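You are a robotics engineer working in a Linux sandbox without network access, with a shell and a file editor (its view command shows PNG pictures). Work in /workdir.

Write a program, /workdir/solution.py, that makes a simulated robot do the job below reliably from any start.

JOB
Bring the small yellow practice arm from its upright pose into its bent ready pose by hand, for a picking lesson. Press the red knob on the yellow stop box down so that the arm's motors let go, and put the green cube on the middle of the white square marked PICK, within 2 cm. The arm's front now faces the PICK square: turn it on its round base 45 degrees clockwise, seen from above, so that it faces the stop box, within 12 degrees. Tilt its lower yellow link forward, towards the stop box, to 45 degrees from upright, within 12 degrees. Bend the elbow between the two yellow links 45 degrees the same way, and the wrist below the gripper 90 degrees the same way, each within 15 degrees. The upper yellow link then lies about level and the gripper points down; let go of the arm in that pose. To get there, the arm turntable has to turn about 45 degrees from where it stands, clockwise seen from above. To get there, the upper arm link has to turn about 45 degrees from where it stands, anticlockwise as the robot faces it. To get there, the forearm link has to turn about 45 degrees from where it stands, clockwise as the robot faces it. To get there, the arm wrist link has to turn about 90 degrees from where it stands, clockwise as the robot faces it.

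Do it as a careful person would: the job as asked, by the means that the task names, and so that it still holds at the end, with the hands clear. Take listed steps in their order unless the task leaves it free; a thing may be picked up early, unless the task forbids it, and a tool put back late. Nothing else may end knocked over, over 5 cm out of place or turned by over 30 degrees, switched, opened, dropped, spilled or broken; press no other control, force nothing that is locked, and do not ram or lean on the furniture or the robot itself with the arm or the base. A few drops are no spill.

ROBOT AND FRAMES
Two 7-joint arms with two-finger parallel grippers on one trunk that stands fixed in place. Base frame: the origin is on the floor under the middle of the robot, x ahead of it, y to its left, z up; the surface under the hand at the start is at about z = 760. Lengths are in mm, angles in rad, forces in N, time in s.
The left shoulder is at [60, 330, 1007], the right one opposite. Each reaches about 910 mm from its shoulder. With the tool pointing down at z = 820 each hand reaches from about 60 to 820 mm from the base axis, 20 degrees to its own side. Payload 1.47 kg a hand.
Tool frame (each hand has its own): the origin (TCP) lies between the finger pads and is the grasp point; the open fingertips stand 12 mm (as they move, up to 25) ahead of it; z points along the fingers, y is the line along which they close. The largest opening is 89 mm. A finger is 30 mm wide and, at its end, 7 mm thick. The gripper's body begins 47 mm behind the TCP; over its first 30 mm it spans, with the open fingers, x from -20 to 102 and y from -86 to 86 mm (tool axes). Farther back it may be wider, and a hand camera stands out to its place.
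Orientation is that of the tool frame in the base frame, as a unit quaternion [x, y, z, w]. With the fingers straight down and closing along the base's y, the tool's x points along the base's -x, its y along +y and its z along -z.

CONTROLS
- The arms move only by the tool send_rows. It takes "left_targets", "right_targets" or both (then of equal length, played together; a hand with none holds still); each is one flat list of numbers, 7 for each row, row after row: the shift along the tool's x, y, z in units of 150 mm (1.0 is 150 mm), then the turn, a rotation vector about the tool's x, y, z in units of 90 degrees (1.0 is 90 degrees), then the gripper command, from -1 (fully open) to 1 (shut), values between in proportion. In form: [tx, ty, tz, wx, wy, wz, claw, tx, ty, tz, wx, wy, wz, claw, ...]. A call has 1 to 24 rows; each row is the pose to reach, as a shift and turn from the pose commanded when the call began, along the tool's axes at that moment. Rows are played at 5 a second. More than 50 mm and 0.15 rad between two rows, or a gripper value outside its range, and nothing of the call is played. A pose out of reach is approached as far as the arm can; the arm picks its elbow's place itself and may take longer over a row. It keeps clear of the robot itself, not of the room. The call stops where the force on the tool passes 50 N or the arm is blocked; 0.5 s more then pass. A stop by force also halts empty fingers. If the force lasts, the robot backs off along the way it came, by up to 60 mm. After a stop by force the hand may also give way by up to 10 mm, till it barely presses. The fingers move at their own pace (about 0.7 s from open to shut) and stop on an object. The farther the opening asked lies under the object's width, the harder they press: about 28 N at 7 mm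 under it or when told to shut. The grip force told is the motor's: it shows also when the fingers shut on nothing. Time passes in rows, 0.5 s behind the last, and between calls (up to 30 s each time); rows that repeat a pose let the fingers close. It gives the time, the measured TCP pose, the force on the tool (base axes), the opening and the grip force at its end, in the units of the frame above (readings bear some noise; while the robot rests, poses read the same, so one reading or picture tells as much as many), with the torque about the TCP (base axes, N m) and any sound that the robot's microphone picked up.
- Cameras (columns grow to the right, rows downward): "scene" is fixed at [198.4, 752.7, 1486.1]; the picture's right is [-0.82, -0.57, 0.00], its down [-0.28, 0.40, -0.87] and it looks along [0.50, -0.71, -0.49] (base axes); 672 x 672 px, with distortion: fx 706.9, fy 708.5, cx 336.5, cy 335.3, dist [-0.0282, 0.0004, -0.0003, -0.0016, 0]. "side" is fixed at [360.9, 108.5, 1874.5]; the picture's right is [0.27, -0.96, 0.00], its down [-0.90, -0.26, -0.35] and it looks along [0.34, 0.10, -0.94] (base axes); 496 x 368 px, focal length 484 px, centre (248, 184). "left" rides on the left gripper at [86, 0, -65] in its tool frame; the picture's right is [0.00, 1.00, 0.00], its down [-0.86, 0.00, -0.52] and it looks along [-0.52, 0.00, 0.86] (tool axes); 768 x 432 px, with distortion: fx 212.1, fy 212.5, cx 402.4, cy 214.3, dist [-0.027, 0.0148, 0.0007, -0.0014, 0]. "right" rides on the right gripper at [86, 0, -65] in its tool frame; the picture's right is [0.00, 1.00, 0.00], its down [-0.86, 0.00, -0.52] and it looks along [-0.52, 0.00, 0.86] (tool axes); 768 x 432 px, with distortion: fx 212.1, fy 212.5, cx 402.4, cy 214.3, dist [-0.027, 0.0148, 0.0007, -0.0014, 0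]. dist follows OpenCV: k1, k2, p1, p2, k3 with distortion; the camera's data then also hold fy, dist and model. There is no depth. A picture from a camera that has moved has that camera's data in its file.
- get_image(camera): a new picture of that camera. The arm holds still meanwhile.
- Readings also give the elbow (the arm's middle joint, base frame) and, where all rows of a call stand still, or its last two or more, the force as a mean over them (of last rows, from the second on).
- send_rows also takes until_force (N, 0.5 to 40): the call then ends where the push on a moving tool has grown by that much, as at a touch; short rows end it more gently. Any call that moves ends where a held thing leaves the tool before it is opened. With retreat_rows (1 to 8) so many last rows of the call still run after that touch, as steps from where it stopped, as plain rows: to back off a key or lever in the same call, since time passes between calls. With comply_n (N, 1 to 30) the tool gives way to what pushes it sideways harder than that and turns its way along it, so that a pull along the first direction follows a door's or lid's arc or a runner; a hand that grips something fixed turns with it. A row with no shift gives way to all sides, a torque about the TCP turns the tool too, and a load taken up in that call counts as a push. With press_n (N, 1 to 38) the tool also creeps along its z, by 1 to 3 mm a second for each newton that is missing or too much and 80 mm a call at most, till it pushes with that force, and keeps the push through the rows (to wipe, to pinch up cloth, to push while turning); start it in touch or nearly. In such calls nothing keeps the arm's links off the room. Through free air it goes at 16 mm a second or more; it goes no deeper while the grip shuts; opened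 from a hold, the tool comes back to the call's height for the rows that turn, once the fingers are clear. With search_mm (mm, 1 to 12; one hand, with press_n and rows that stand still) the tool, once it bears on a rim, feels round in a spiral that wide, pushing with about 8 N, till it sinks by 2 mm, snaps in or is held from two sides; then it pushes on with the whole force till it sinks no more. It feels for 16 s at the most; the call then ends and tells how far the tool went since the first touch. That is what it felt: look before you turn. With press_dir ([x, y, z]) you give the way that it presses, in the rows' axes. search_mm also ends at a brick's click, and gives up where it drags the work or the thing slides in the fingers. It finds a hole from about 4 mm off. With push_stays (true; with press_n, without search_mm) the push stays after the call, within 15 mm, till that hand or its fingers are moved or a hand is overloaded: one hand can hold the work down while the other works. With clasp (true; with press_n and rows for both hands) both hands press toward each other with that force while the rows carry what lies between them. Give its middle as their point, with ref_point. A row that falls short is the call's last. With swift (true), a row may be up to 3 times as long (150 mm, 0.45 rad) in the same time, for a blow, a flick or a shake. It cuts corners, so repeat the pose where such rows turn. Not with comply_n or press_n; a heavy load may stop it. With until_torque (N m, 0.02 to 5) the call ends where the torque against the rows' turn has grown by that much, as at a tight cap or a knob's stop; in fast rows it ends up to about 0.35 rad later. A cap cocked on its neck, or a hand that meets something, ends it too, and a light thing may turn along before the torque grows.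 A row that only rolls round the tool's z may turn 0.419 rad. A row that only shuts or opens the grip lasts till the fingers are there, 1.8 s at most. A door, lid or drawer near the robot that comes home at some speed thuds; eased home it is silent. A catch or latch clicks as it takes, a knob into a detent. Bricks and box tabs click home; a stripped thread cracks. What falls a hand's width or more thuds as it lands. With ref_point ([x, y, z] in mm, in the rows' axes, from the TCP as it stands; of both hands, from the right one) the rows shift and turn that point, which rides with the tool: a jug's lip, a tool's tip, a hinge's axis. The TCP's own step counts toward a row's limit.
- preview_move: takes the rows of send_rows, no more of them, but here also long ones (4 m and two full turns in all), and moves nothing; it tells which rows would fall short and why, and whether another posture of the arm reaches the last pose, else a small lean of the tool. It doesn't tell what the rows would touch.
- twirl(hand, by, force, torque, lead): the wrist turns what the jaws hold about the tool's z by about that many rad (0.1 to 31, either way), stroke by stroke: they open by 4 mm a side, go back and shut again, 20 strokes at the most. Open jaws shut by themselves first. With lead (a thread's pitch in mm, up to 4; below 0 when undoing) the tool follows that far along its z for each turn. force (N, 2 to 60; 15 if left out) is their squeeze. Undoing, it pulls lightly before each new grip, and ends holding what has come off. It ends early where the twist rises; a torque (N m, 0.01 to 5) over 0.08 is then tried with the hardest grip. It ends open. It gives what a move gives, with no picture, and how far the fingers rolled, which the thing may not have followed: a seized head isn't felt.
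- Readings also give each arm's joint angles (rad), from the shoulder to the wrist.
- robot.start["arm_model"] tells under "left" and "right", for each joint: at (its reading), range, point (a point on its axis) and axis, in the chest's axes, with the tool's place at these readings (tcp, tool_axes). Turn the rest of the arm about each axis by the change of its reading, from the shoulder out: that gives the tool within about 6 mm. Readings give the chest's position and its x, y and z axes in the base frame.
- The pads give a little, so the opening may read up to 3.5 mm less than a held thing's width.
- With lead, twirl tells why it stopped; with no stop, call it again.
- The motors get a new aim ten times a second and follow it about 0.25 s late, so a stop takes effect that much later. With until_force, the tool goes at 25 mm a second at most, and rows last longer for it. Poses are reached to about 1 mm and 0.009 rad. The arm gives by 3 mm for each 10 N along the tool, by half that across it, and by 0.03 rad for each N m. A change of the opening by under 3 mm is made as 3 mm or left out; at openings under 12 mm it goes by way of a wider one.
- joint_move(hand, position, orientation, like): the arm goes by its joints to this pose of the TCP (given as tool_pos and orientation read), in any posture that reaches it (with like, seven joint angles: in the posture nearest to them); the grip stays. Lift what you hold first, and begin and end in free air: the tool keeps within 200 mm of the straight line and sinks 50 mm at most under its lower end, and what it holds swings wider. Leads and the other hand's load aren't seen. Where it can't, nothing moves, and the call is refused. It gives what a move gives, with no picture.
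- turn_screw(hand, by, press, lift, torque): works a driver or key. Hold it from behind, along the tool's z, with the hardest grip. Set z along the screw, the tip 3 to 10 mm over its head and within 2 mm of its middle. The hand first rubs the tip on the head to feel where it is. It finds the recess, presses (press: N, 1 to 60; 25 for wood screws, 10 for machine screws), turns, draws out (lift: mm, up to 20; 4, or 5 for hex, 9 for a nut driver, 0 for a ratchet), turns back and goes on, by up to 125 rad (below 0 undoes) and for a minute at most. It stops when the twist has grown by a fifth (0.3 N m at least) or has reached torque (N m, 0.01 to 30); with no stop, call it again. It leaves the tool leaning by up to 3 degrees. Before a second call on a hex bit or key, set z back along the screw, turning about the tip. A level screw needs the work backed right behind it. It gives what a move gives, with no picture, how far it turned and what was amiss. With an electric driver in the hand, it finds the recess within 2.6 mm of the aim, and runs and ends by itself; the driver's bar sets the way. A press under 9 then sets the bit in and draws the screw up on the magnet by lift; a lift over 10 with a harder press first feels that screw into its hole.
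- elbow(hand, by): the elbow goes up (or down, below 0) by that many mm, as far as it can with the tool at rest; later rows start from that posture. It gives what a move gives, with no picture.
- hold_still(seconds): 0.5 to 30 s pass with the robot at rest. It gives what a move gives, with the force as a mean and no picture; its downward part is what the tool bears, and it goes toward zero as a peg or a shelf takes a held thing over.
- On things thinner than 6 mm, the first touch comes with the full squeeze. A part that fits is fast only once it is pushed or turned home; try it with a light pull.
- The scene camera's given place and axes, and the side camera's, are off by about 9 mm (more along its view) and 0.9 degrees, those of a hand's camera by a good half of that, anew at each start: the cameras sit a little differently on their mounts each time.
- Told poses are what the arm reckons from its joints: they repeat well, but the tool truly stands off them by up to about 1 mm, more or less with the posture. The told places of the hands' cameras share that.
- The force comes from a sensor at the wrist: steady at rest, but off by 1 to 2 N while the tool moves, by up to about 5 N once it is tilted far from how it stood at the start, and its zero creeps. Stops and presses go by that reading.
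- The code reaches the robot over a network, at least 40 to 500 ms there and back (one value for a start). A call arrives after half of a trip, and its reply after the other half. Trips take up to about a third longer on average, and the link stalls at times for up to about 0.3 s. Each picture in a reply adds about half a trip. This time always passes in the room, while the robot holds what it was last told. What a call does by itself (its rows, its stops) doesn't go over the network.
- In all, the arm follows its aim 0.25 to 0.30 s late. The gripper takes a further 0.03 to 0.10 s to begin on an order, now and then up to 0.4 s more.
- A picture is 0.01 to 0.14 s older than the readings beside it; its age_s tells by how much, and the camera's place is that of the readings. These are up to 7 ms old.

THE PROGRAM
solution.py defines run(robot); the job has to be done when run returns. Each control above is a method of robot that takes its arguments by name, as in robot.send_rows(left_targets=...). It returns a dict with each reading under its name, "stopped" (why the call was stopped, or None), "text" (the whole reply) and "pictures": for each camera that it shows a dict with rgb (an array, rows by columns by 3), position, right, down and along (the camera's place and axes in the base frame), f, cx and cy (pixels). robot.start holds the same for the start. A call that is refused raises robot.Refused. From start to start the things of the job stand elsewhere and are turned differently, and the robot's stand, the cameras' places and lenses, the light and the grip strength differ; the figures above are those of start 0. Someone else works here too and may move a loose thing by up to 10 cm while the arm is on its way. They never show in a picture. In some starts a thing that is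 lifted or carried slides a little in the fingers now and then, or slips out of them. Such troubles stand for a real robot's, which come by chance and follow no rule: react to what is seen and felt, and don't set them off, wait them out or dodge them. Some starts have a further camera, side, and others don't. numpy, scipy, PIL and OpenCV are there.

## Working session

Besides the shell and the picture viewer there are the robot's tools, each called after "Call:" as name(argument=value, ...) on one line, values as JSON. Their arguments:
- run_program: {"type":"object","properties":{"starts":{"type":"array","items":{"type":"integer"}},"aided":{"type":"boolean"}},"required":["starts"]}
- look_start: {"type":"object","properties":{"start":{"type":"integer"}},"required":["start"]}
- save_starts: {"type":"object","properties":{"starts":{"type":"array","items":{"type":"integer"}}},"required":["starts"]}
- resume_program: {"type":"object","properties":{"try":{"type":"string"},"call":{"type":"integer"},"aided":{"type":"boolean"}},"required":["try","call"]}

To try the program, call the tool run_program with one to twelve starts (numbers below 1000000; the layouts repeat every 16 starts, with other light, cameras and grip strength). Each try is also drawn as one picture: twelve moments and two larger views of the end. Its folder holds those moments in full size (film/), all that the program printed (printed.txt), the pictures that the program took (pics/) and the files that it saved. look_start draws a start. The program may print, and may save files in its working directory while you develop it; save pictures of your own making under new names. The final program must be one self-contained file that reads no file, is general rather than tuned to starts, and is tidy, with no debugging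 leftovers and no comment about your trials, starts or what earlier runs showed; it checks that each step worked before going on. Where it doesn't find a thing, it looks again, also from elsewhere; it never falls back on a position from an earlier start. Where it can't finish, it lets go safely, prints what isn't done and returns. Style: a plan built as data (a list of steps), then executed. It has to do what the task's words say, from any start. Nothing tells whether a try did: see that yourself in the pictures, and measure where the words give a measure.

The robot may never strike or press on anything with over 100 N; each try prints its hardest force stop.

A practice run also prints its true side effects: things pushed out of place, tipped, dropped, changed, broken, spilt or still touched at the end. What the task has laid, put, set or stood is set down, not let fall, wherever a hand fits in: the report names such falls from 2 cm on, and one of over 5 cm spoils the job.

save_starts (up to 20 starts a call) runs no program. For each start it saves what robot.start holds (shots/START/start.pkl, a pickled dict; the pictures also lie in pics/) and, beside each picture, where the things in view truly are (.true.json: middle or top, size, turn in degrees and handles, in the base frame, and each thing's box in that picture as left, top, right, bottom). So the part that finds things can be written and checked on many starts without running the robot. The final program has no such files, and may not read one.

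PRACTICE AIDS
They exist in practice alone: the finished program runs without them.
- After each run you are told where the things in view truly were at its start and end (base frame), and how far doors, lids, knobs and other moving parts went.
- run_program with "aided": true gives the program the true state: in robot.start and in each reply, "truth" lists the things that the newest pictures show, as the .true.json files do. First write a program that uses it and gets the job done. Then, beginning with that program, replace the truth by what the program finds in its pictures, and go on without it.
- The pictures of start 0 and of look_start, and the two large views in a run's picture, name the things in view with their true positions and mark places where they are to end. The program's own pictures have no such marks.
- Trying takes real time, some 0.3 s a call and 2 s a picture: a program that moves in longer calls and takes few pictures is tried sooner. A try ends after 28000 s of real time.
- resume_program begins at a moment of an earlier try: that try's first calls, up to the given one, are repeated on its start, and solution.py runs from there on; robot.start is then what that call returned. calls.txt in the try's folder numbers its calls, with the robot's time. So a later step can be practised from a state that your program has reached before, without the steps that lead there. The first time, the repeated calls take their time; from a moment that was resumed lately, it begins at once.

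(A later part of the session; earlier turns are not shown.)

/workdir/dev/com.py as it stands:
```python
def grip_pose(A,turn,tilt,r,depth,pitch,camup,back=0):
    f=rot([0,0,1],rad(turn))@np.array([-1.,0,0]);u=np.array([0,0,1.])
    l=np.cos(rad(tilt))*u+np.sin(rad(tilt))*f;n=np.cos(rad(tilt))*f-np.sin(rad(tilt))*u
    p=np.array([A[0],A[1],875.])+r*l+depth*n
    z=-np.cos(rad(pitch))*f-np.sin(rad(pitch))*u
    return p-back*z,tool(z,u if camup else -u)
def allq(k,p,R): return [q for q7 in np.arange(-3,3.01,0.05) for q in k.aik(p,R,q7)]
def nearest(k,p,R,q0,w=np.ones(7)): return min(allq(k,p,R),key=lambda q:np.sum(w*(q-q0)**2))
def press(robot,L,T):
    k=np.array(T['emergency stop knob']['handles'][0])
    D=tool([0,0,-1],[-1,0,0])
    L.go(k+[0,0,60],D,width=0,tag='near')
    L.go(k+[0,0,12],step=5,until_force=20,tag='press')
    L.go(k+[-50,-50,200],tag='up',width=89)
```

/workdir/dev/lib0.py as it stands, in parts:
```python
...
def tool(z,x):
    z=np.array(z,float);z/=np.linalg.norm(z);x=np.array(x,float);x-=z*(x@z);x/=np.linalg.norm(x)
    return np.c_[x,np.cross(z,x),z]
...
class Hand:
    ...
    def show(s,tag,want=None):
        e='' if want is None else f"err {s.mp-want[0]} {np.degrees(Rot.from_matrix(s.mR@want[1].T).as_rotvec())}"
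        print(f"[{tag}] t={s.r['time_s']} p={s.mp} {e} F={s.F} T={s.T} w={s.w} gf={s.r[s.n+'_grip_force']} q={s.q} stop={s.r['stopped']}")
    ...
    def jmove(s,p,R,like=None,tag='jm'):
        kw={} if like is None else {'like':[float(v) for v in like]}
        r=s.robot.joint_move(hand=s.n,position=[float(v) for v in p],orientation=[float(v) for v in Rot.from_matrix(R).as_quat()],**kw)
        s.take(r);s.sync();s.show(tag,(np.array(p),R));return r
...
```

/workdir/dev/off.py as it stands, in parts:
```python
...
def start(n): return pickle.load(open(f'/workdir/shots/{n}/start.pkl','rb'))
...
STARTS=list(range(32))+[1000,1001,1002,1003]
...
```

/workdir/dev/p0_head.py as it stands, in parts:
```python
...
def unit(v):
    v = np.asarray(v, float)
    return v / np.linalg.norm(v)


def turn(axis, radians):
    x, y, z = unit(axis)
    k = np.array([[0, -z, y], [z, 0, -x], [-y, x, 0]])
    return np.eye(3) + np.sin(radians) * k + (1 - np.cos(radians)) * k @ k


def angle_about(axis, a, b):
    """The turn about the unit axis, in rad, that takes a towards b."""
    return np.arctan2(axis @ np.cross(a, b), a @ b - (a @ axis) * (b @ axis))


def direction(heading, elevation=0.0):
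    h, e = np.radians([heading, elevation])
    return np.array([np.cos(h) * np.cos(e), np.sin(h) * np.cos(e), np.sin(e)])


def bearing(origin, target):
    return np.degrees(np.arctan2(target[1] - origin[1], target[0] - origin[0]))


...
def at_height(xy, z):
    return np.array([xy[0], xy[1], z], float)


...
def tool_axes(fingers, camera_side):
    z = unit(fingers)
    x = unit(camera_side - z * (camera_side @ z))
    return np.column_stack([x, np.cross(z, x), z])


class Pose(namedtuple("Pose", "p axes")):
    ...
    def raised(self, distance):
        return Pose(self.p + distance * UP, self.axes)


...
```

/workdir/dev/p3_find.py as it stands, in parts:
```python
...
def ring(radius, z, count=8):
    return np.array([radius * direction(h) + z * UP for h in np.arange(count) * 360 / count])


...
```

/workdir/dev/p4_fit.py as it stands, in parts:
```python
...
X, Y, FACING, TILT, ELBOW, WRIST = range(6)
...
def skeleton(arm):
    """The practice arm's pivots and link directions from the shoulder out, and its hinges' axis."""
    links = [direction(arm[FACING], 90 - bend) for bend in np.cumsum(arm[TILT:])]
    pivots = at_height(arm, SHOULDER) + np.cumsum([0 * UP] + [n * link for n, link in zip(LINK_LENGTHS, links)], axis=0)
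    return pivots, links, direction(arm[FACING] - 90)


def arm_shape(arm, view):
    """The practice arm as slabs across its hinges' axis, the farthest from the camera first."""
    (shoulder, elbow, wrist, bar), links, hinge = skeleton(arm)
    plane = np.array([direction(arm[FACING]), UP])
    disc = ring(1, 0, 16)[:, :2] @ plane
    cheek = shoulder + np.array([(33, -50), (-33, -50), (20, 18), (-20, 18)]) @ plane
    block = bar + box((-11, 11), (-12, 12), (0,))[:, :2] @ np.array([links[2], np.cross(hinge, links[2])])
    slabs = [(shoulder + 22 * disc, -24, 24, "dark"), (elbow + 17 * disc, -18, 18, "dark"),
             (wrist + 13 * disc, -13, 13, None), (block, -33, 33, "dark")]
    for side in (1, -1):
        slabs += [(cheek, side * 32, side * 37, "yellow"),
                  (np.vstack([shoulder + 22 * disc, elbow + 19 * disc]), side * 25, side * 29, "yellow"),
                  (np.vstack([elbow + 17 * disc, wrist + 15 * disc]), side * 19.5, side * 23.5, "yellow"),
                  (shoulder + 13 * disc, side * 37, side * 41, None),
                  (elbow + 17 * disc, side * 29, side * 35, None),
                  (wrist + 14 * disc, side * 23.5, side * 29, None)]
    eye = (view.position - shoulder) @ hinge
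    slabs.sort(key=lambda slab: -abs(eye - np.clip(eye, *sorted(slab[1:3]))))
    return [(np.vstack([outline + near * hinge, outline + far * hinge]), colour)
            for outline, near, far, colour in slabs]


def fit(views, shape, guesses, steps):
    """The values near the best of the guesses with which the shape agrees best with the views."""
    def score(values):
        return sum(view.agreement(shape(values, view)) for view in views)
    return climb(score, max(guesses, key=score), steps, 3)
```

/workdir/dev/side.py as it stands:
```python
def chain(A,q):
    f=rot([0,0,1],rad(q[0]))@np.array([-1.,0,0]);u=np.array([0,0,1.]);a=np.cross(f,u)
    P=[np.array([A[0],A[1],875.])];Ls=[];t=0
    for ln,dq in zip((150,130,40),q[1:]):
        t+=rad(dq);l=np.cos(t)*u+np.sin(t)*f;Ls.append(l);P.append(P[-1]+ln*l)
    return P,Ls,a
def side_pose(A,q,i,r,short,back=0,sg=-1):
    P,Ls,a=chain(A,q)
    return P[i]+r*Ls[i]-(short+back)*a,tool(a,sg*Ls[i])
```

```bash
cd /workdir/dev; python3 - <<'E'
s=open('p4_fit.py').read()
a=s.index('def arm_shape');b=s.index('def fit(')
s=s[:a]+'''def arm_shape(arm, view):
    """The practice arm as slabs across its hinges' axis, the farthest from the camera first."""
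    (shoulder, elbow, wrist, bar), links, hinge = skeleton(arm)
    plane = np.array([direction(arm[FACING]), UP])
    disc = ring(1, 0, 16)[:, :2] @ plane
    block = bar + box((-8, 8), (-10, 10), (0,))[:, :2] @ np.array([links[2], np.cross(hinge, links[2])])
    slabs = [(shoulder + 21.5 * disc, -26, 26, "dark"), (elbow + 16 * disc, -18, 18, "dark"),
             (wrist + 13 * disc, -13, 13, None), (block, -32.5, 32.5, "dark")]
    plates = [(shoulder + np.array([(31, -50), (-31, -50), (17, 18), (-17, 18)]) @ plane, 35, shoulder + 13 * disc),
              (np.vstack([shoulder + 21.5 * disc, elbow + 17.5 * disc]), 28.5, elbow + 17 * disc),
              (np.vstack([elbow + 16.5 * disc, wrist + 15 * disc]), 23, wrist + 14 * disc)]
    for (plate, outer, pulley), side in product(plates, (1, -1)):
        shaded_face = side * (outer - 4.6)
        slabs += [(plate, side * (outer - 4.5), side * outer, "yellow"), (plate, shaded_face, shaded_face, None),
                  (pulley, side * outer, side * (outer + 3), None)]
    eye = (view.position - shoulder) @ hinge
    slabs.sort(key=lambda slab: -abs(eye - np.clip(eye, *sorted(slab[1:3]))))
    return [(np.vstack([outline + near * hinge, outline + far * hinge]), colour)
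            for outline, near, far, colour in slabs]


'''+s[b:]
open('p4_fit.py','w').write(s)
E
cat > p5_kin.py <<'E'
# ---------------------------------------------------------------- the robot's arms

class Kinematics:
    """One robot arm: a ball shoulder, an elbow, and a wrist whose last axis stands off the other two."""

    def __init__(self, start, side):
        model = start["arm_model"][side]
        chest, origin = np.array(start["chest axes"]).T, np.array(start["chest position"])
        self.limits = np.array(model["range"])
        self.points = np.array(model["point"]) @ chest.T + origin
        self.axes = np.array([unit(chest @ axis) for axis in model["axis"]])
        self.tool = Pose(chest @ model["tcp"] + origin,
                         Rotation.from_matrix(chest @ np.array(model["tool_axes"]).T).as_matrix())
        for i in reversed(range(7)):
            back, pivot = turn(self.axes[i], -model["at"][i]), self.points[i].copy()
            self.points[i:] = (self.points[i:] - pivot) @ back.T + pivot
            self.axes[i:] = self.axes[i:] @ back.T
            self.tool = Pose(back @ (self.tool.p - pivot) + pivot, back @ self.tool.axes)

    def postures(self, pose, last):
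        """The joint angles that reach the pose with the last joint at the given angle."""
        axes, points = self.axes, self.points
        upper, fore = points[3] - points[0], points[4] - points[3]
        flange = pose.axes @ self.tool.axes.T
        wrist = flange @ turn(axes[6], -last)
        span = pose.p + flange @ (points[6] - self.tool.p) + wrist @ (points[5] - points[6]) - points[0]
        bend = (span @ span - upper @ upper - fore @ fore) / (2 * np.linalg.norm(upper) * np.linalg.norm(fore))
        if abs(bend) > 1:
            return
        q4 = angle_about(axes[3], fore, upper) + np.arccos(bend)
        elbow = turn(axes[3], q4)
        line, unturned = unit(span), unit(upper + elbow @ fore)
        aimed = turn(np.cross(unturned, line), np.arccos(np.clip(unturned @ line, -1, 1)))
        fifth, sixth = aimed @ elbow @ axes[4], wrist @ axes[5]
        fixed = (fifth @ line) * (sixth @ line)
        cosine, sine = fifth @ sixth - fixed, np.cross(line, fifth) @ sixth
        if np.hypot(cosine, sine) < abs(fixed):
            return
        for swivel, lift in product((1, -1), repeat=2):
            shoulder = turn(line, np.arctan2(sine, cosine) + swivel * np.arccos(-fixed / np.hypot(cosine, sine))) @ aimed
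            q2 = lift * np.arccos(np.clip(axes[2] @ shoulder @ axes[2], -1, 1))
            q1 = angle_about(axes[0], turn(axes[1], q2) @ axes[2], shoulder @ axes[2])
            q3 = angle_about(axes[2], axes[3], (turn(axes[0], q1) @ turn(axes[1], q2)).T @ shoulder @ axes[3])
            rest = (shoulder @ elbow).T @ wrist
            q5 = angle_about(axes[4], axes[5], rest @ axes[5])
            q6 = angle_about(axes[5], axes[4], turn(axes[4], -q5) @ rest @ axes[4])
            yield np.array([q1, q2, q3, q4, q5, q6, last])

    def nearest(self, pose, like):
        """The posture for the pose that is nearest to the given one; None if there is none near it."""
        found = [q for last in like[6] + np.arange(-1.5, 1.51, 0.06) for q in self.postures(pose, last)
                 if np.all((q > self.limits[:, 0] + 0.1) & (q < self.limits[:, 1] - 0.1) & (abs(q - like) < 1.6))]
        return min(found, key=lambda q: np.linalg.norm(q - like), default=None)
E
cat >> off.py <<'E'
def fk(K,q):
    R=np.eye(3);t=np.zeros(3);P=[]
    for i in range(7):
        P.append(R@K.points[i]+t);Ri=turn(K.axes[i],q[i]);t=t+R@(K.points[i]-Ri@K.points[i]);R=R@Ri
    return Pose(R@K.tool.p+t,R@K.tool.axes),np.array(P)
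E
cat > t_k.py <<'E'
from off import *
s=start(0)
for h in ('left','right'):
    K=Kinematics(s,h);q=np.array(s[h+'_joint angles']);p,P=fk(K,q);print(p.p,s[h+'_tool_pos']);print(K.points,K.tool.p)
    t0=time.time();print(K.nearest(p,q),q,time.time()-t0)
K=Kinematics(s,'right')
def down(xy,z,h,lean): return Pose(at_height(xy,z),tool_axes(direction(h,lean-90),direction(h)))
like=np.array([0.5,0.5,0,1.3,0,0.9,0])
for xy in [(670,130),(670,-20),(368,-192),(268,-192),(565,-422),(618,25),(700,80),(730,-255),(509,-8)]:
    b=bearing((60,-330),xy)
    for lean in (10,20,30):
        out=[]
        for dh in (-90,-45,0,45,90):
            l=like.copy();l[0]=np.radians(b);l[6]=-np.radians(dh)*0
            q=K.nearest(down(xy,792,b+dh,lean),l);out.append('-' if q is None else str(q.round(1)))
        print(xy,lean,*out)
E
python3 t_k.py
```

```text
[ 341.13  193.24 1251.25] [340.8, 193.3, 1251.2]
[[  60.17  329.79 1006.9 ]
 [  60.17  329.79 1006.9 ]
 [  60.18  329.81 1299.92]
 [ 112.65  329.79 1299.93]
 [  35.18  329.79 1642.39]
 [  35.18  329.79 1642.39]
 [ -40.86  329.79 1739.35]] [ -40.86  329.79 1889.15]
[ 1.15 -0.42 -0.44  1.54 -0.19  1.97 -2.47] [ 1.15 -0.42 -0.43  1.54 -0.18  1.97 -2.47] 0.03347277641296387
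[ 307.16  -89.94 1251.13] [307.6, -90.1, 1251.2]
[[  60.03 -330.21 1006.9 ]
 [  60.03 -330.21 1006.9 ]
 [  60.03 -330.25 1299.89]
 [ 112.54 -330.26 1299.89]
 [  35.03 -330.21 1642.38]
 [  35.03 -330.21 1642.38]
 [ -41.02 -330.19 1739.43]] [ -41.02 -330.18 1889.23]
[ 0.69 -0.26  0.06  1.46  0.02  1.94 -2.39] [ 0.69 -0.26  0.06  1.46  0.02  1.94 -2.39] 0.029787778854370117
(670, 130) 10 - - [ 0.6  1.3 -0.   0.6  0.   1.1  0. ] - -
(670, 130) 20 - [ 0.8  1.2 -0.3  0.8 -0.   0.9  0.9] [ 0.6  1.  -0.   1.1  0.   0.7  0. ] [ 0.5  1.2  0.3  0.8  0.   0.9 -0.9] -
(670, 130) 30 - [ 1.   1.1 -0.4  1.1 -0.1  0.7  1. ] [ 0.6  0.9 -0.   1.4  0.   0.3  0. ] [ 0.3  1.1  0.4  1.1  0.1  0.7 -1. ] -
(670, -20) 10 [ 0.8  1.  -0.5  1.1  0.3  1.1  1.5] [ 0.7  0.9 -0.3  1.3  0.1  0.8  0.8] [ 0.5  0.8 -0.   1.4  0.   0.7  0. ] [ 0.2  0.9  0.3  1.3 -0.1  0.8 -0.8] [ 0.1  1.   0.5  1.1 -0.3  1.1 -1.5]
(670, -20) 20 [ 1.   1.2 -0.8  1.   0.4  1.2  1.5] [ 0.8  0.8 -0.4  1.5  0.   0.6  0.9] [ 0.5  0.7 -0.   1.6  0.   0.4  0. ] [ 0.1  0.8  0.4  1.5 -0.   0.6 -0.9] [-0.   1.2  0.8  1.  -0.4  1.2 -1.5]
(670, -20) 30 [ 1.1  1.3 -1.1  1.   0.6  1.2  1.5] [ 1.   0.9 -0.6  1.6 -0.   0.4  1. ] [ 0.5  0.7 -0.   1.8  0.   0.1  0. ] [-0.1  0.9  0.6  1.6  0.   0.4 -1. ] [-0.2  1.3  1.1  1.  -0.6  1.2 -1.5]
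(368, -192) 10 [-0.8 -0.3  1.4  2.7  0.2  0.5  1.5] [ 0.2 -0.1  0.3  2.8 -0.3  0.3  1.1] [ 0.4 -0.1  0.   2.9  0.   0.2  0. ] [ 0.7 -0.1 -0.3  2.8  0.3  0.3 -1.1] [ 1.7 -0.3 -1.4  2.7 -0.2  0.5 -1.5]
(368, -192) 20 [-0.9 -0.5  1.6  2.7  0.4  0.6  1.5] [-0.2 -0.2  0.7  2.9 -0.7  0.2  1.5] [ 1.  -0.1 -0.9  2.9 -1.1  0.   0.8] [ 1.1 -0.2 -0.7  2.9  0.7  0.2 -1.5] [ 1.7 -0.5 -1.6  2.7 -0.4  0.6 -1.5]
(368, -192) 30 - - - - -
(268, -192) 10 - - - - -
(268, -192) 20 [-0.3 -1.1  1.5  2.9  1.   1.   1.1] - - - [ 1.5 -1.1 -1.5  2.9 -1.   1.  -1.1]
(268, -192) 30 [-0.3 -0.9  1.5  2.9  0.7  0.8  1.5] - - - [ 1.4 -0.9 -1.5  2.9 -0.7  0.8 -1.5]
(565, -422) 10 [ 0.5  0.5 -0.7  2.1  0.2  0.7  1.5] [ 0.1  0.4 -0.3  2.2 -0.1  0.5  0.9] [-0.2  0.3 -0.   2.2  0.   0.4  0. ] [-0.5  0.4  0.3  2.2  0.1  0.5 -0.9] [-0.9  0.5  0.7  2.1 -0.2  0.7 -1.5]
(565, -422) 20 [ 0.8  0.7 -1.   2.   0.3  0.7  1.5] [ 0.4  0.4 -0.5  2.3 -0.3  0.3  1.1] [-0.2  0.3 -0.   2.4  0.   0.1  0. ] [-0.8  0.4  0.5  2.3  0.3  0.3 -1.1] [-1.2  0.7  1.   2.  -0.3  0.7 -1.5]
(565, -422) 30 [ 1.   0.9 -1.1  2.   0.4  0.8  1.5] [ 1.   0.6 -1.   2.4  0.4  0.2  0.8] [-0.2  0.3 -0.   2.5  0.  -0.2  0. ] [-1.3  0.6  1.   2.4 -0.4  0.2 -0.8] [-1.4  0.9  1.1  2.  -0.4  0.8 -1.5]
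(618, 25) 10 [ 0.9  0.9 -0.5  1.3  0.2  1.   1.5] [ 0.8  0.8 -0.3  1.5  0.1  0.8  0.8] [ 0.6  0.7 -0.   1.6  0.   0.7  0. ] [ 0.3  0.8  0.3  1.5 -0.1  0.8 -0.8] [ 0.2  0.9  0.5  1.3 -0.2  1.  -1.5]
(618, 25) 20 [ 1.2  1.1 -0.8  1.2  0.4  1.1  1.5] [ 1.   0.8 -0.4  1.6  0.   0.6  0.9] [ 0.6  0.7 -0.   1.8  0.   0.4  0. ] [ 0.2  0.8  0.4  1.6 -0.   0.6 -0.9] [-0.   1.1  0.8  1.2 -0.4  1.1 -1.5]
(618, 25) 30 [ 1.3  1.2 -1.   1.2  0.5  1.1  1.5] [ 1.2  0.8 -0.6  1.7 -0.   0.4  1. ] [ 0.6  0.6 -0.   1.9  0.   0.1  0. ] [-0.   0.8  0.6  1.7  0.   0.4 -1. ] [-0.2  1.2  1.   1.2 -0.5  1.1 -1.5]
(700, 80) 10 - - [ 0.6  1.2 -0.   0.7  0.   1.1  0. ] - -
(700, 80) 20 - [ 0.8  1.1 -0.3  0.9 -0.   0.9  0.9] [ 0.6  1.  -0.   1.1  0.   0.6  0. ] [ 0.4  1.1  0.3  0.9  0.   0.9 -0.9] -
(700, 80) 30 - [ 0.9  1.1 -0.4  1.1 -0.1  0.7  1. ] [ 0.6  0.9 -0.   1.4  0.   0.3  0. ] [ 0.2  1.1  0.4  1.1  0.1  0.7 -1. ] -
(730, -255) 10 [ 0.5  1.  -0.5  1.2  0.3  1.1  1.5] [ 0.3  0.8 -0.3  1.4  0.1  0.8  0.8] [ 0.1  0.8 -0.   1.5  0.   0.7  0. ] [-0.1  0.8  0.3  1.4 -0.1  0.8 -0.8] [-0.2  1.   0.5  1.2 -0.3  1.1 -1.5]
(730, -255) 20 [ 0.7  1.1 -0.8  1.1  0.4  1.1  1.5] [ 0.5  0.8 -0.4  1.6  0.   0.6  0.9] [ 0.1  0.7 -0.   1.7  0.   0.4  0. ] [-0.3  0.8  0.4  1.6 -0.   0.6 -0.9] [-0.4  1.1  0.8  1.1 -0.4  1.1 -1.5]
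(730, -255) 30 [ 0.8  1.3 -1.1  1.1  0.5  1.2  1.5] [ 0.7  0.8 -0.6  1.7 -0.   0.4  1. ] [ 0.1  0.7 -0.   1.9  0.   0.1  0. ] [-0.5  0.8  0.6  1.7  0.   0.4 -1. ] [-0.6  1.3  1.1  1.1 -0.5  1.2 -1.5]
(509, -8) 10 [ 1.2  0.6 -0.6  1.9  0.2  0.8  1.5] [ 0.9  0.5 -0.3  2.   0.   0.5  0.8] [ 0.6  0.4 -0.   2.1  0.   0.5  0. ] [ 0.3  0.5  0.3  2.  -0.   0.5 -0.8] [ 0.   0.6  0.6  1.9 -0.2  0.8 -1.5]
(509, -8) 20 [ 1.5  0.8 -0.9  1.9  0.3  0.8  1.5] [ 1.2  0.5 -0.5  2.1 -0.1  0.4  1. ] [ 0.6  0.4 -0.   2.2  0.   0.2  0. ] [ 0.1  0.5  0.5  2.1  0.1  0.4 -1. ] [-0.3  0.8  0.9  1.9 -0.3  0.8 -1.5]
(509, -8) 30 [ 1.7  1.  -1.1  1.8  0.4  0.9  1.5] [ 1.6  0.7 -0.9  2.2  0.2  0.2  0.9] [ 0.6  0.4 -0.   2.4  0.  -0.1  0. ] [-0.4  0.7  0.9  2.2 -0.2  0.2 -0.9] [-0.4  1.   1.1  1.8 -0.4  0.9 -1.5]
```

```bash
cd /workdir/dev; cat > t_k2.py <<'E'
from off import *
s=start(4);K=Kinematics(s,'left')
for n in STARTS: print(start(n)['chest position'],end='')
print()
def pinch(arm, radius, depth, pitch, camera_side):
    pivots, links, hinge = skeleton(arm)
    pad = pivots[0] + radius*links[0] + depth*np.cross(links[0], hinge)
    return Pose(pad, tool_axes(direction(arm[FACING]+180, -pitch), camera_side)).back(13)
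def best(p,like):
    f=[q for last in np.arange(-3,3,0.04) for q in K.postures(p,last) if np.all(q>K.limits[:,0])and np.all(q<K.limits[:,1]) and np.abs(q-like).max()<1.6]
    return max((q[3] for q in f),default=0)
A=np.array([900,-20,180,0,0,0.])
for r in (100,115,130):
  for pitch in (0,5,10,15,20,25):
    p=pinch(A,r,5,pitch,UP);like=np.array([0.7,1.3,-0.9,0.9,-0.3,0.1,1.2]);q=K.nearest(p,like)
    print('turn',r,pitch,q,round(best(p,like),2))
for y in (-20,130):
  for t,pitch in ((0,0),(0,8),(0,15),(50,0),(50,-5),(50,-10)):
    p=pinch(np.array([900,y,135,t,0,0.]),130,5,pitch,-UP)
    for like in ([0.6,1.2,-0.9,0.9,2.4,0.7,1.5],[0.6,1.2,-0.9,0.9,-0.7,-0.7,-1.6]):
        like=np.array(like);print('tilt',y,t,pitch,K.nearest(p,like),round(best(p,like),2))
E
python3 t_k2.py
```

```text
[0.1, -0.2, 1006.9][-0.0, 0.0, 1007.0][-0.0, -0.2, 1007.0][-0.0, 0.1, 1007.0][0.2, 0.0, 1006.9][-0.2, -0.1, 1006.8][-0.0, 0.1, 1006.9][-0.1, 0.1, 1007.0][0.1, -0.0, 1007.0][-0.1, -0.0, 1007.0][0.1, -0.0, 1007.0][-0.0, 0.1, 1007.3][0.0, 0.0, 1007.0][0.1, -0.1, 1007.1][-0.0, -0.1, 1007.1][0.1, -0.0, 1007.2][0.1, 0.0, 1007.0][-0.2, 0.2, 1007.0][0.0, 0.0, 1006.9][0.0, 0.0, 1006.9][0.1, 0.1, 1007.0][0.1, 0.1, 1006.9][0.1, 0.2, 1007.1][0.2, 0.2, 1007.0][-0.0, -0.2, 1007.0][-0.1, 0.1, 1007.1][0.1, 0.1, 1007.0][0.0, 0.1, 1006.9][0.0, 0.1, 1007.0][0.0, 0.1, 1007.1][0.0, -0.1, 1007.2][0.1, -0.0, 1007.0][-0.1, 0.1, 1007.0][-0.1, 0.0, 1007.2][0.0, -0.2, 1006.9][0.1, -0.1, 1007.1]
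turn 100 0 [ 0.83  1.62 -1.61  0.77 -0.11  0.05  1.74] 0.77
turn 100 5 [ 0.81  1.5  -1.37  0.76 -0.24  0.06  1.62] 0.77
turn 100 10 [ 0.77  1.41 -1.14  0.75 -0.28  0.1   1.44] 0.76
turn 100 15 [ 0.72  1.34 -0.92  0.71 -0.31  0.17  1.26] 0.72
turn 100 20 [ 0.66  1.3  -0.73  0.64 -0.29  0.26  1.08] 0.65
turn 100 25 None 0
turn 115 0 [ 0.83  1.57 -1.56  0.78 -0.17  0.05  1.74] 0.78
turn 115 5 [ 0.81  1.47 -1.34  0.77 -0.22  0.06  1.56] 0.78
turn 115 10 [ 0.78  1.38 -1.12  0.75 -0.25  0.1   1.38] 0.76
turn 115 15 [ 0.72  1.32 -0.92  0.71 -0.26  0.18  1.2 ] 0.72
turn 115 20 [ 0.66  1.29 -0.75  0.63 -0.23  0.28  1.02] 0.64
turn 115 25 None 0
turn 130 0 [ 0.83  1.55 -1.54  0.78 -0.15  0.05  1.68] 0.78
turn 130 5 [ 0.81  1.45 -1.32  0.77 -0.19  0.07  1.5 ] 0.78
turn 130 10 [ 0.76  1.34 -1.07  0.74 -0.32  0.12  1.38] 0.76
turn 130 15 [ 0.7   1.28 -0.86  0.69 -0.33  0.2   1.2 ] 0.71
turn 130 20 [ 0.64  1.27 -0.68  0.6  -0.3   0.31  1.02] 0.61
turn 130 25 None 0
tilt -20 0 0 [ 0.59  1.26 -0.76  0.74  2.59  0.73  1.2 ] 0.79
tilt -20 0 0 None 0
tilt -20 0 8 [ 0.59  1.26 -0.8   0.69  2.35  0.67  1.44] 0.77
tilt -20 0 8 None 0
tilt -20 0 15 [ 0.62  1.34 -1.09  0.63  2.32  0.73  1.74] 0.71
tilt -20 0 15 None 0
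tilt -20 50 0 [ 0.79  1.02 -0.84  1.48  2.7   1.13  0.96] 1.51
tilt -20 50 0 [ 0.34  1.45 -0.81  0.75 -0.45 -1.06 -2.02] 0.95
tilt -20 50 -5 [ 0.78  1.04 -0.82  1.49  2.79  1.2   0.9 ] 1.5
tilt -20 50 -5 [ 0.29  1.54 -0.8   0.62 -0.33 -1.05 -2.08] 0.83
tilt -20 50 -10 [ 0.74  1.06 -0.77  1.48  2.87  1.28  0.84] 1.49
tilt -20 50 -10 None 0
tilt 130 0 0 [ 0.55  1.15 -0.92  1.13  2.61  1.13  1.2 ] 1.16
tilt 130 0 0 None 0
tilt 130 0 8 [ 0.55  1.12 -0.92  1.09  2.41  1.05  1.32] 1.15
tilt 130 0 8 None 0
tilt 130 0 15 [ 0.52  1.09 -0.88  1.04  2.2   0.98  1.44] 1.11
tilt 130 0 15 None 0
tilt 130 50 0 [ 0.54  0.96 -0.82  1.58  2.52  1.37  0.96] 1.62
tilt 130 50 0 [ 0.01  1.52 -0.81  0.52 -0.58 -1.18 -1.9 ] 0.67
tilt 130 50 -5 [ 0.57  1.03 -0.87  1.59  2.66  1.47  0.96] 1.61
tilt 130 50 -5 None 0
tilt 130 50 -10 [ 0.52  1.04 -0.8   1.57  2.71  1.53  0.9 ] 1.59
tilt 130 50 -10 None 0
```

```bash
cd /workdir/dev; cat > t_k3.py <<'E'
from off import *
s=start(4);K=Kinematics(s,'left')
def pinch(arm, radius, depth, pitch, camera_side):
    pivots, links, hinge = skeleton(arm)
    pad = pivots[0] + radius*links[0] + depth*np.cross(links[0], hinge)
    return Pose(pad, tool_axes(direction(arm[FACING]+180, -pitch), camera_side)).back(13)
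def straddle(arm, link, radius, short):
    pivots, links, hinge = skeleton(arm)
    return Pose(pivots[link] + radius*links[link], tool_axes(hinge, -links[link])).back(short)
def down(xy,z,h,lean): return Pose(at_height(xy,z),tool_axes(direction(h,lean-90),direction(h)))
HP=np.vstack([box((-15,15),(-55,55),(15,)),box((-20,20),(-86,86),(-47,-77)),box((102,),(-35,35),(-47,-100)),box((-40,50),(-50,50),(-100,-150)),[[0,0,15]]])
def clear(q,arm):
    p,P=fk(K,q);pts=p.p+HP@p.axes.T;rad=np.zeros(len(pts))
    lk=np.vstack([np.linspace(P[3],P[4],8),np.linspace(P[5],P[6],3),[p.back(110).p]]);pts=np.vstack([pts,lk]);rad=np.r_[rad,np.full(len(lk),55)]
    piv,links,h=skeleton(arm);sk=np.vstack([np.linspace(a,b,12) for a,b in zip([at_height(arm,TABLE)]+list(piv),list(piv)+[piv[3]+57*links[2]])])
    d=(np.linalg.norm(pts[:,None]-sk,axis=2).min(1)-rad).min()-36
    return d,(pts[:,2]-rad).min(),p.p
def jm(name,q0,q1,arm):
    c=[clear(q0+(q1-q0)*t,arm) for t in np.linspace(0,1,30)]
    print(f'{name:10s} clear {min(x[0] for x in c):4.0f} (ends {c[0][0]:.0f} {c[-1][0]:.0f}) minz {min(x[1] for x in c):4.0f} (ends {c[0][1]:.0f} {c[-1][1]:.0f})',q0.round(1),q1.round(1),c[15][2].round())
LT=np.array([0.7,1.2,-0.8,1.2,-0.3,0.0,1.1]);LD=np.array([0.6,1.0,-0.8,1.3,2.5,1.0,1.1]);LS=np.array([1.2,0.9,-0.6,1.3,-1.2,1.2,-0.2])
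for y in (-20,130):
    print(y)
    A=np.array([900,y,180,0,0,0.]);B=A+[0,0,-45,0,0,0];C=B+[0,0,0,45,0,0];D=C+[0,0,0,0,45,0];E=D+[0,0,0,0,0,90]
    qh=K.nearest(down((400,400),1130,10,20),np.array([0.2,0.3,0,1.5,0,0.7,0]))
    jm('home',np.array(s['left_joint angles']),qh,A)
    qk=K.nearest(down((640,y+250),980,0,0),qh);jm('knob',qh,qk,A)
    for back in (200,):
        q1=K.nearest(pinch(A,115,7,8,UP).back(back),LT);jm('to turn',qh,q1,A);jm('k to turn',qk,q1,A)
    for back in (110,150,190):
        q2=K.nearest(pinch(B,115,7,8,UP).back(back),LT);q3=K.nearest(pinch(B,130,5,8,-UP).back(back),LD);jm(f'to tilt{back}',q2,q3,B)
    h=skeleton(C)[2]
    for aside,up in ((0,0),(150,0),(150,80),(250,100)):
      for back in (150,220):
        p=pinch(C,130,5,-5,-UP).back(90);p=Pose(p.p-aside*h,p.axes).raised(up)
        q4=K.nearest(p,LD);q5=K.nearest(straddle(C,1,85,8).back(back),LS)
        if q4 is None or q5 is None: print(aside,up,back,q4,q5);continue
        jm(f'side{aside},{up},{back}',q4,q5,C)
    for nm,p in (('elb0',straddle(C,1,85,8)),('elb1',straddle(D,1,85,8)),('wr0',straddle(D,2,42,20)),('wr1',straddle(E,2,42,20)),('end',straddle(E,2,42,20).back(150))):
        l=LS+[0,0,0,0,0,0,{'elb0':0,'elb1':.8,'wr0':.8}.get(nm,2.4)];print(nm,K.nearest(p,l))
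    q6=K.nearest(straddle(E,2,42,20).back(150).raised(150),l);jm('to home',q6,qh,E)
E
python3 t_k3.py
```

```text
-20
home       clear  430 (ends 476 540) minz 1111 (ends 1236 1111) [ 0.7 -0.2 -0.1  1.4 -0.   1.9 -2.6] [-0.  -0.7 -0.1  2.3 -0.1  1.2  0.1] [ 415.  276. 1197.]
knob       clear  231 (ends 540 231) minz  965 (ends 1111 965) [-0.  -0.7 -0.1  2.3 -0.1  1.2  0.1] [ 0.1  0.4  0.   1.5 -0.   1.3  0.2] [ 538.  332. 1096.]
to turn    clear  130 (ends 540 167) minz  866 (ends 1111 977) [-0.  -0.7 -0.1  2.3 -0.1  1.2  0.1] [ 1.7  1.3 -1.5  1.9  0.  -0.2  1.3] [633. 324. 898.]
k to turn  clear  117 (ends 231 167) minz  766 (ends 965 977) [ 0.1  0.4  0.   1.5 -0.   1.3  0.2] [ 1.7  1.3 -1.5  1.9  0.  -0.2  1.3] [703. 198. 799.]
to tilt110 clear   52 (ends 78 76) minz  890 (ends 965 928) [ 0.4  1.2 -0.8  0.9 -0.8 -1.   1.3] [ 0.8  0.8 -0.8  1.5  2.4  0.9  1.1] [ 895.  306. 1051.]
to tilt150 clear   93 (ends 118 116) minz  888 (ends 962 933) [ 0.5  1.1 -0.8  1.2 -0.8 -1.2  1.2] [ 0.8  0.7 -0.8  1.7  2.3  1.   1. ] [ 856.  356. 1040.]
to tilt190 clear  133 (ends 157 155) minz  887 (ends 959 939) [ 0.5  1.  -0.8  1.4 -0.8 -1.2  1. ] [ 0.8  0.6 -0.8  1.8  2.3  1.   1. ] [ 820.  393. 1026.]
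side0,0,150 clear   21 (ends 36 107) minz  748 (ends 844 944) [ 0.7  0.8 -0.7  1.8  2.6  1.3  0.7] [ 1.3  1.  -0.8  1.1 -1.   1.3 -0.4] [542.  32. 773.]
side0,0,220 clear   18 (ends 36 177) minz  747 (ends 844 944) [ 0.7  0.8 -0.7  1.8  2.6  1.3  0.7] [ 1.3  1.  -0.6  1.  -1.1  1.6 -0.4] [493.  -8. 773.]
side150,0,150 clear   77 (ends 78 107) minz  759 (ends 844 944) [ 1.   0.6 -0.7  2.1  2.8  1.2  0.5] [ 1.3  1.  -0.8  1.1 -1.   1.3 -0.4] [480. -32. 788.]
side150,0,220 clear   78 (ends 78 177) minz  759 (ends 844 944) [ 1.   0.6 -0.7  2.1  2.8  1.2  0.5] [ 1.3  1.  -0.6  1.  -1.1  1.6 -0.4] [425. -68. 790.]
side150,80,150 clear   46 (ends 46 107) minz  811 (ends 924 944) [ 1.   0.3 -0.6  2.1  2.7  1.   0.5] [ 1.3  1.  -0.8  1.1 -1.   1.3 -0.4] [517. -46. 843.]
side150,80,220 clear   46 (ends 46 177) minz  808 (ends 924 944) [ 1.   0.3 -0.6  2.1  2.7  1.   0.5] [ 1.3  1.  -0.6  1.  -1.1  1.6 -0.4] [462. -86. 843.]
side250,100,150 clear   82 (ends 132 107) minz  819 (ends 944 944) [ 1.   0.2 -0.4  2.2  2.9  0.9  0.3] [ 1.3  1.  -0.8  1.1 -1.   1.3 -0.4] [ 485. -109.  868.]
side250,100,220 clear  132 (ends 132 177) minz  819 (ends 944 944) [ 1.   0.2 -0.4  2.2  2.9  0.9  0.3] [ 1.3  1.  -0.6  1.  -1.1  1.6 -0.4] [ 424. -148.  873.]
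elb0 [ 1.02  1.07 -0.8   1.07 -1.01  1.1  -0.44]
elb1 [ 1.01  1.02 -0.68  1.24 -1.18  1.13  0.54]
wr0 [ 1.3   0.85 -0.91  1.72 -1.22  1.    0.72]
wr1 [ 1.18  1.02 -0.82  1.51 -1.14  1.03  2.26]
end [ 1.32  0.92 -0.59  1.51 -1.13  1.37  2.26]
to home    clear   47 (ends 145 356) minz 1010 (ends 1034 1111) [ 1.4  0.7 -0.7  1.5 -1.2  1.4  2. ] [-0.  -0.7 -0.1  2.3 -0.1  1.2  0.1] [ 547.  333. 1058.]
130
home       clear  386 (ends 453 448) minz 1111 (ends 1236 1111) [ 0.7 -0.2 -0.1  1.4 -0.   1.9 -2.6] [-0.  -0.7 -0.1  2.3 -0.1  1.2  0.1] [ 415.  276. 1197.]
knob       clear  231 (ends 448 231) minz  965 (ends 1111 965) [-0.  -0.7 -0.1  2.3 -0.1  1.2  0.1] [ 0.   0.4 -0.1  1.5  0.1  1.3 -0.1] [ 530.  396. 1092.]
to turn    clear  142 (ends 448 167) minz  861 (ends 1111 961) [-0.  -0.7 -0.1  2.3 -0.1  1.2  0.1] [ 1.5  1.1 -1.4  2.2  0.  -0.7  1. ] [622. 344. 900.]
k to turn  clear  117 (ends 231 167) minz  801 (ends 965 961) [ 0.   0.4 -0.1  1.5  0.1  1.3 -0.1] [ 1.5  1.1 -1.4  2.2  0.  -0.7  1. ] [714. 321. 835.]
to tilt110 clear   51 (ends 78 76) minz  881 (ends 967 928) [ 0.1  1.3 -0.8  0.8 -0.9 -1.2  1.3] [ 0.6  0.8 -0.8  1.6  2.2  1.2  1.1] [ 882.  507. 1050.]
to tilt150 clear   91 (ends 118 116) minz  877 (ends 966 933) [ 0.1  1.1 -0.8  1.1 -0.9 -1.3  1.2] [ 0.7  0.7 -1.   1.7  2.2  1.3  1.1] [ 833.  554. 1035.]
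to tilt190 clear  132 (ends 157 155) minz  879 (ends 967 939) [ 0.2  1.1 -0.8  1.2 -0.9 -1.5  1.2] [ 0.6  0.6 -1.   1.8  2.1  1.3  1. ] [ 791.  600. 1042.]
side0,0,150 clear   30 (ends 36 107) minz  745 (ends 844 944) [ 0.5  0.9 -0.9  1.8  2.5  1.6  0.9] [ 1.1  0.6 -0.6  1.7 -1.4  1.3 -0.1] [473. 206. 781.]
side0,0,220 clear   28 (ends 36 177) minz  748 (ends 844 944) [ 0.5  0.9 -0.9  1.8  2.5  1.6  0.9] [ 1.5  0.7 -0.9  1.7 -1.2  1.2 -0.2] [480. 177. 781.]
side150,0,150 clear   78 (ends 78 107) minz  763 (ends 844 944) [ 0.7  0.5 -0.7  2.3  2.5  1.5  0.6] [ 1.1  0.6 -0.6  1.7 -1.4  1.3 -0.1] [411. 160. 793.]
side150,0,220 clear   78 (ends 78 177) minz  761 (ends 844 944) [ 0.7  0.5 -0.7  2.3  2.5  1.5  0.6] [ 1.5  0.7 -0.9  1.7 -1.2  1.2 -0.2] [414. 137. 787.]
side150,80,150 clear   46 (ends 46 107) minz  804 (ends 924 944) [ 0.8  0.3 -0.8  2.3  2.4  1.3  0.6] [ 1.1  0.6 -0.6  1.7 -1.4  1.3 -0.1] [453. 150. 832.]
side150,80,220 clear   46 (ends 46 177) minz  801 (ends 924 944) [ 0.8  0.3 -0.8  2.3  2.4  1.3  0.6] [ 1.5  0.7 -0.9  1.7 -1.2  1.2 -0.2] [452. 125. 827.]
side250,100,150 clear   90 (ends 132 107) minz  843 (ends 944 944) [ 1.3 -0.1 -1.1  2.4  2.5  1.   0.4] [ 1.1  0.6 -0.6  1.7 -1.4  1.3 -0.1] [446.  85. 876.]
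side250,100,220 clear  132 (ends 132 177) minz  839 (ends 944 944) [ 1.3 -0.1 -1.1  2.4  2.5  1.   0.4] [ 1.5  0.7 -0.9  1.7 -1.2  1.2 -0.2] [442.  60. 872.]
elb0 [ 1.08  0.91 -1.02  1.53 -1.2   0.77 -0.2 ]
elb1 [ 1.05  0.9  -0.93  1.64 -1.35  0.81  0.78]
wr0 [ 0.87  0.5  -0.58  2.   -1.76  1.09  0.96]
wr1 [ 1.23  1.03 -1.12  1.83 -1.29  0.66  2.5 ]
end [ 1.33  0.67 -0.73  1.99 -1.38  1.19  2.5 ]
to home    clear   61 (ends 145 303) minz  963 (ends 1034 1111) [ 1.6  0.4 -1.1  2.  -1.4  1.2  2.2] [-0.  -0.7 -0.1  2.3 -0.1  1.2  0.1] [ 512.  378. 1011.]
```

```bash
cd /workdir; sed -n 1,20p runs/004_start4/calls.txt | cut -c1-200; grep -n joint_move runs/00[34]*/calls.txt | cut -c1-400; grep -n "turn-45\|\[out\]\|\[jm\]" runs/003_start4/printed.txt | cut -c1-250
cat dev/lib0.py dev/aik.py dev/com.py dev/side.py > solution.py; cat >> solution.py <<'E'
def run(robot):
    L=Hand(robot,'left');L.show('start')
    A=np.array([900,-20,820.]);q=[-45.3,51.9,0.2,0.2]
    L.jmove(*side_pose(A,q,1,85,8,150),like=[1.25,0.95,-0.64,1.26,-1.1,1.37,-0.2]);print(L.r['text'])
E
```

```text
1 3.2 s send_rows
2 5.7 s send_rows
3 7.5 s send_rows
4 13.1 s joint_move
5 13.2 s get_image
6 13.4 s preview_move
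7 15.2 s send_rows
8 16.9 s send_rows
9 17.1 s get_image
10 18.3 s send_rows
11 19.6 s send_rows
12 20.8 s send_rows
13 20.9 s get_image
14 22.2 s send_rows
15 23.5 s send_rows
16 24.8 s send_rows
17 24.9 s get_image
18 26.2 s send_rows
19 27.4 s send_rows
20 28.6 s send_rows
runs/003_start4/calls.txt:4:4 13.1 s joint_move
runs/003_start4/calls.txt:26:26 36.8 s joint_move
runs/004_start4/calls.txt:4:4 13.1 s joint_move
runs/004_start4/calls.txt:26:26 36.8 s joint_move
runs/004_start4/calls.txt:58:58 75.4 s joint_move
5:[jm] t=13.1 p=[ 793.3  -20.1 1005.5] err [-0.07 -0.1  -0.13] [-0.16 -0.02  0.01] F=[0.6 3.4 2.3] T=[-0.09  0.36 -0.47] w=88.9 gf=0.0 q=[ 1.24  1.28 -1.32  1.46 -0.15 -0.15  1.37] stop=None
19:[turn-45] t=28.6 p=[888.   -7.7 990.8] err [ 0.73 -0.43  0.8 ] [0.07 0.04 0.72] F=[ 2.4 -0.4  3.4] T=[ 0.12  0.1  -0.17] w=59.3 gf=28.0 q=[-0.01  1.6   1.52  0.67 -0.81  0.17 -0.75] stop=None
23:[out] t=31.8 p=[ 824.6   55.2 1006.1] err [ 0.   -0.2   0.47] [0.05 0.16 0.03] F=[2.5 2.5 2. ] T=[ 0.13  0.24 -0.53] w=88.9 gf=0.1 q=[-0.45  1.36  1.23  1.35 -0.92 -0.11 -0.35] stop=None
25:[jm] t=36.8 p=[ 810.1   70.2 1000.8] err [ 0.61 -0.31  0.8 ] [-0.18 -0.01 -0.26] F=[2.2 2.8 2.3] T=[ 0.23  0.2  -0.52] w=88.9 gf=0.1 q=[ 0.71  0.83 -0.7   1.52  2.54  1.05  0.91] stop=None
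```

Call:
resume_program(try="004_start4", call=57)

```text
start 4: the program ran to its end; ended at 75 s after 1 calls; force stops 0; side effects: none; picture: runs/006_start4/film.png
truly, at the start (base frame, mm): emergency stop knob middle [640.0, 230.0, 836.0], slid to 0.0 (shut 0.0, open 7.0); test cube middle [368.0, -192.0, 772.0], turned -85.0 degrees; pick sticker top [670.0, -20.0, 760.0], turned -90.0 degrees; arm turntable middle [900.0, -20.0, 852.0], turned to 0.0 degrees (shut 0.0, open 90.0); upper arm link middle [900.0, -20.0, 964.0], turned to -0.0 degrees (shut 0.0, open 85.0); forearm link middle [900.0, -20.0, 1100.0], turned to -0.0 degrees (shut 0.0, open 120.0); arm wrist link middle [900.0, -20.0, 1190.0], turned to -0.0 degrees (shut 0.0, open 90.0)
truly, at the end (base frame, mm): emergency stop knob middle [640.0, 230.0, 829.0], slid to 7.0 (shut 0.0, open 7.0); test cube middle [368.0, -192.0, 772.0], turned -85.0 degrees; pick sticker top [670.0, -20.0, 760.0], turned -90.0 degrees; arm turntable middle [900.0, -20.0, 852.0], turned to -45.3 degrees (shut 0.0, open 90.0); upper arm link middle [851.0, 29.0, 930.0], turned to 51.9 degrees (shut 0.0, open 85.0); forearm link middle [775.0, 106.0, 1014.0], turned to 0.2 degrees (shut 0.0, open 120.0); arm wrist link middle [726.0, 156.0, 1069.0], turned to 0.2 degrees (shut 0.0, open 90.0); right gripper jaw middle [685.0, 159.0, 1093.0], slid to 0.0 (shut 0.0, open 21.0); left gripper jaw middle [723.0, 197.0, 1093.0], slid to 0.0 (shut 0.0, open 21.0); brass peg middle [545.0, 120.0, 796.0], turned -90.0 degrees; peg block middle [545.0, 70.0, 773.0], turned -90.0 degrees; steel peg middle [540.0, 210.0, 790.0], turned -90.0 degrees; steel parts dish middle [758.0, 225.0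, 777.0], turned -90.0 degrees; bench scale tare button middle [864.0, 160.0, 779.0], slid to -0.0 (shut 0.0, open 2.0); test cube middle [360.0, -120.0, 772.0], turned -99.0 degrees; bench scale middle [950.0, 215.0, 769.0], turned -90.0 degrees
truly, parts that move: emergency stop knob slides from 0 (shut) to 7 (open) mm: 0 at the start, 0 to 7 on the way, 7 at the end; arm turntable turns from 0 (shut) to 90 (open) degrees: 0 at the start, -45.3 to 0 on the way, -45.3 at the end; upper arm link turns from 0 (shut) to 85 (open) degrees: -0 at the start, -0 to 51.9 on the way, 51.9 at the end; forearm link turns from 0 (shut) to 120 (open) degrees: -0 at the start, -0 to 0.2 on the way, 0.2 at the end; arm wrist link turns from 0 (shut) to 90 (open) degrees: -0 at the start, -0 to 0.2 on the way, 0.2 at the end; bench scale tare button slides from 0 (shut) to 2 (open) mm: -0 at the start, -0 to -0 on the way, -0 at the end; left gripper jaw slides from 0 (shut) to 21 (open) mm: 0 at the start, 0 to 0 on the way, 0 at the end; right gripper jaw slides from 0 (shut) to 21 (open) mm: 0 at the start, 0 to 0 on the way, 0 at the end
[start] t=70.3 p=[692.3  20.3 908.2]  F=[2.3 2.6 1.9] T=[ 0.19  0.17 -0.51] w=88.9 gf=0.2 q=[ 0.89  0.69 -0.62  1.96  2.72  1.14  0.58] stop=None
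[jm] t=75.4 p=[ 657.9   -0.1 1019.7] err [ 0.41 -0.54 -0.07] [-0.05  0.1   0.22] F=[-3.   3.2  3.2] T=[-0.35  0.35 -0.62] w=88.9 gf=0.2 q=[ 1.24  0.94 -0.62  1.24 -1.11  1.38 -0.2 ] stop=None
time_s: 75.4
left_tool_pos: [657.9, -0.1, 1019.7]
left_orientation: [-0.53, 0.469, -0.044, 0.705]
left_wrist_force: [-3.0, 3.2, 3.2]
left_ft_torque: [-0.35, 0.35, -0.62]
left_grip_width: 88.9
left_grip_force: 0.2
left_joint angles: [1.236, 0.944, -0.618, 1.244, -1.112, 1.382, -0.202]
left_elbow: [175.0, 91.9, 1143.9]
right_tool_pos: [348.0, -178.6, 1251.2]
right_orientation: [-0.001, 1.0, -0.001, 0.0]
right_wrist_force: [-0.1, 0.1, -0.4]
right_ft_torque: [-0.03, -0.01, 0.0]
right_grip_width: 88.9
right_grip_force: 0.0
right_joint angles: [1.292, -0.394, -0.52, 1.51, -0.211, 1.972, -2.421]
right_elbow: [66.0, -404.9, 1295.1]
chest position: [0.2, 0.0, 1006.9]
chest axes: [[1.0, 0.0, 0.0], [0.0, 1.0, 0.0], [0.0, 0.0, 1.0]]
stops so far: 1, the hardest at 50 N
```

View /workdir/runs/006_start4/film.png

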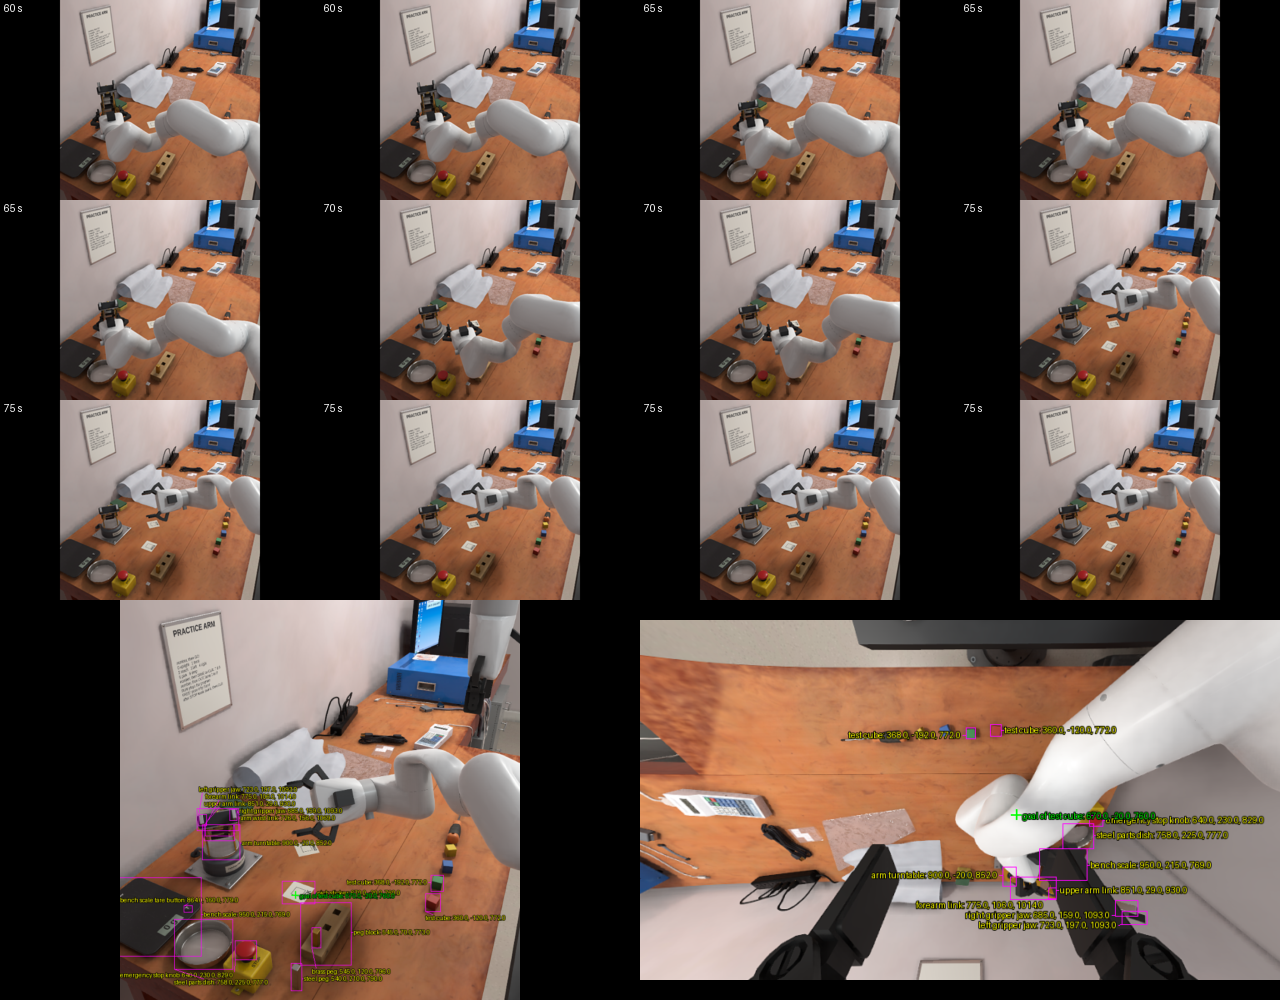

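```bash
cd /workdir; ls runs/006_start4/ runs/006_start4/film
```

```text
runs/006_start4/:
calls.txt
film
film.png
printed.txt
solution.py

runs/006_start4/film:
00_60s.png
01_60s.png
02_65s.png
03_65s.png
04_65s.png
05_70s.png
06_70s.png
07_75s.png
08_75s.png
09_75s.png
10_75s.png
11_75s.png
```

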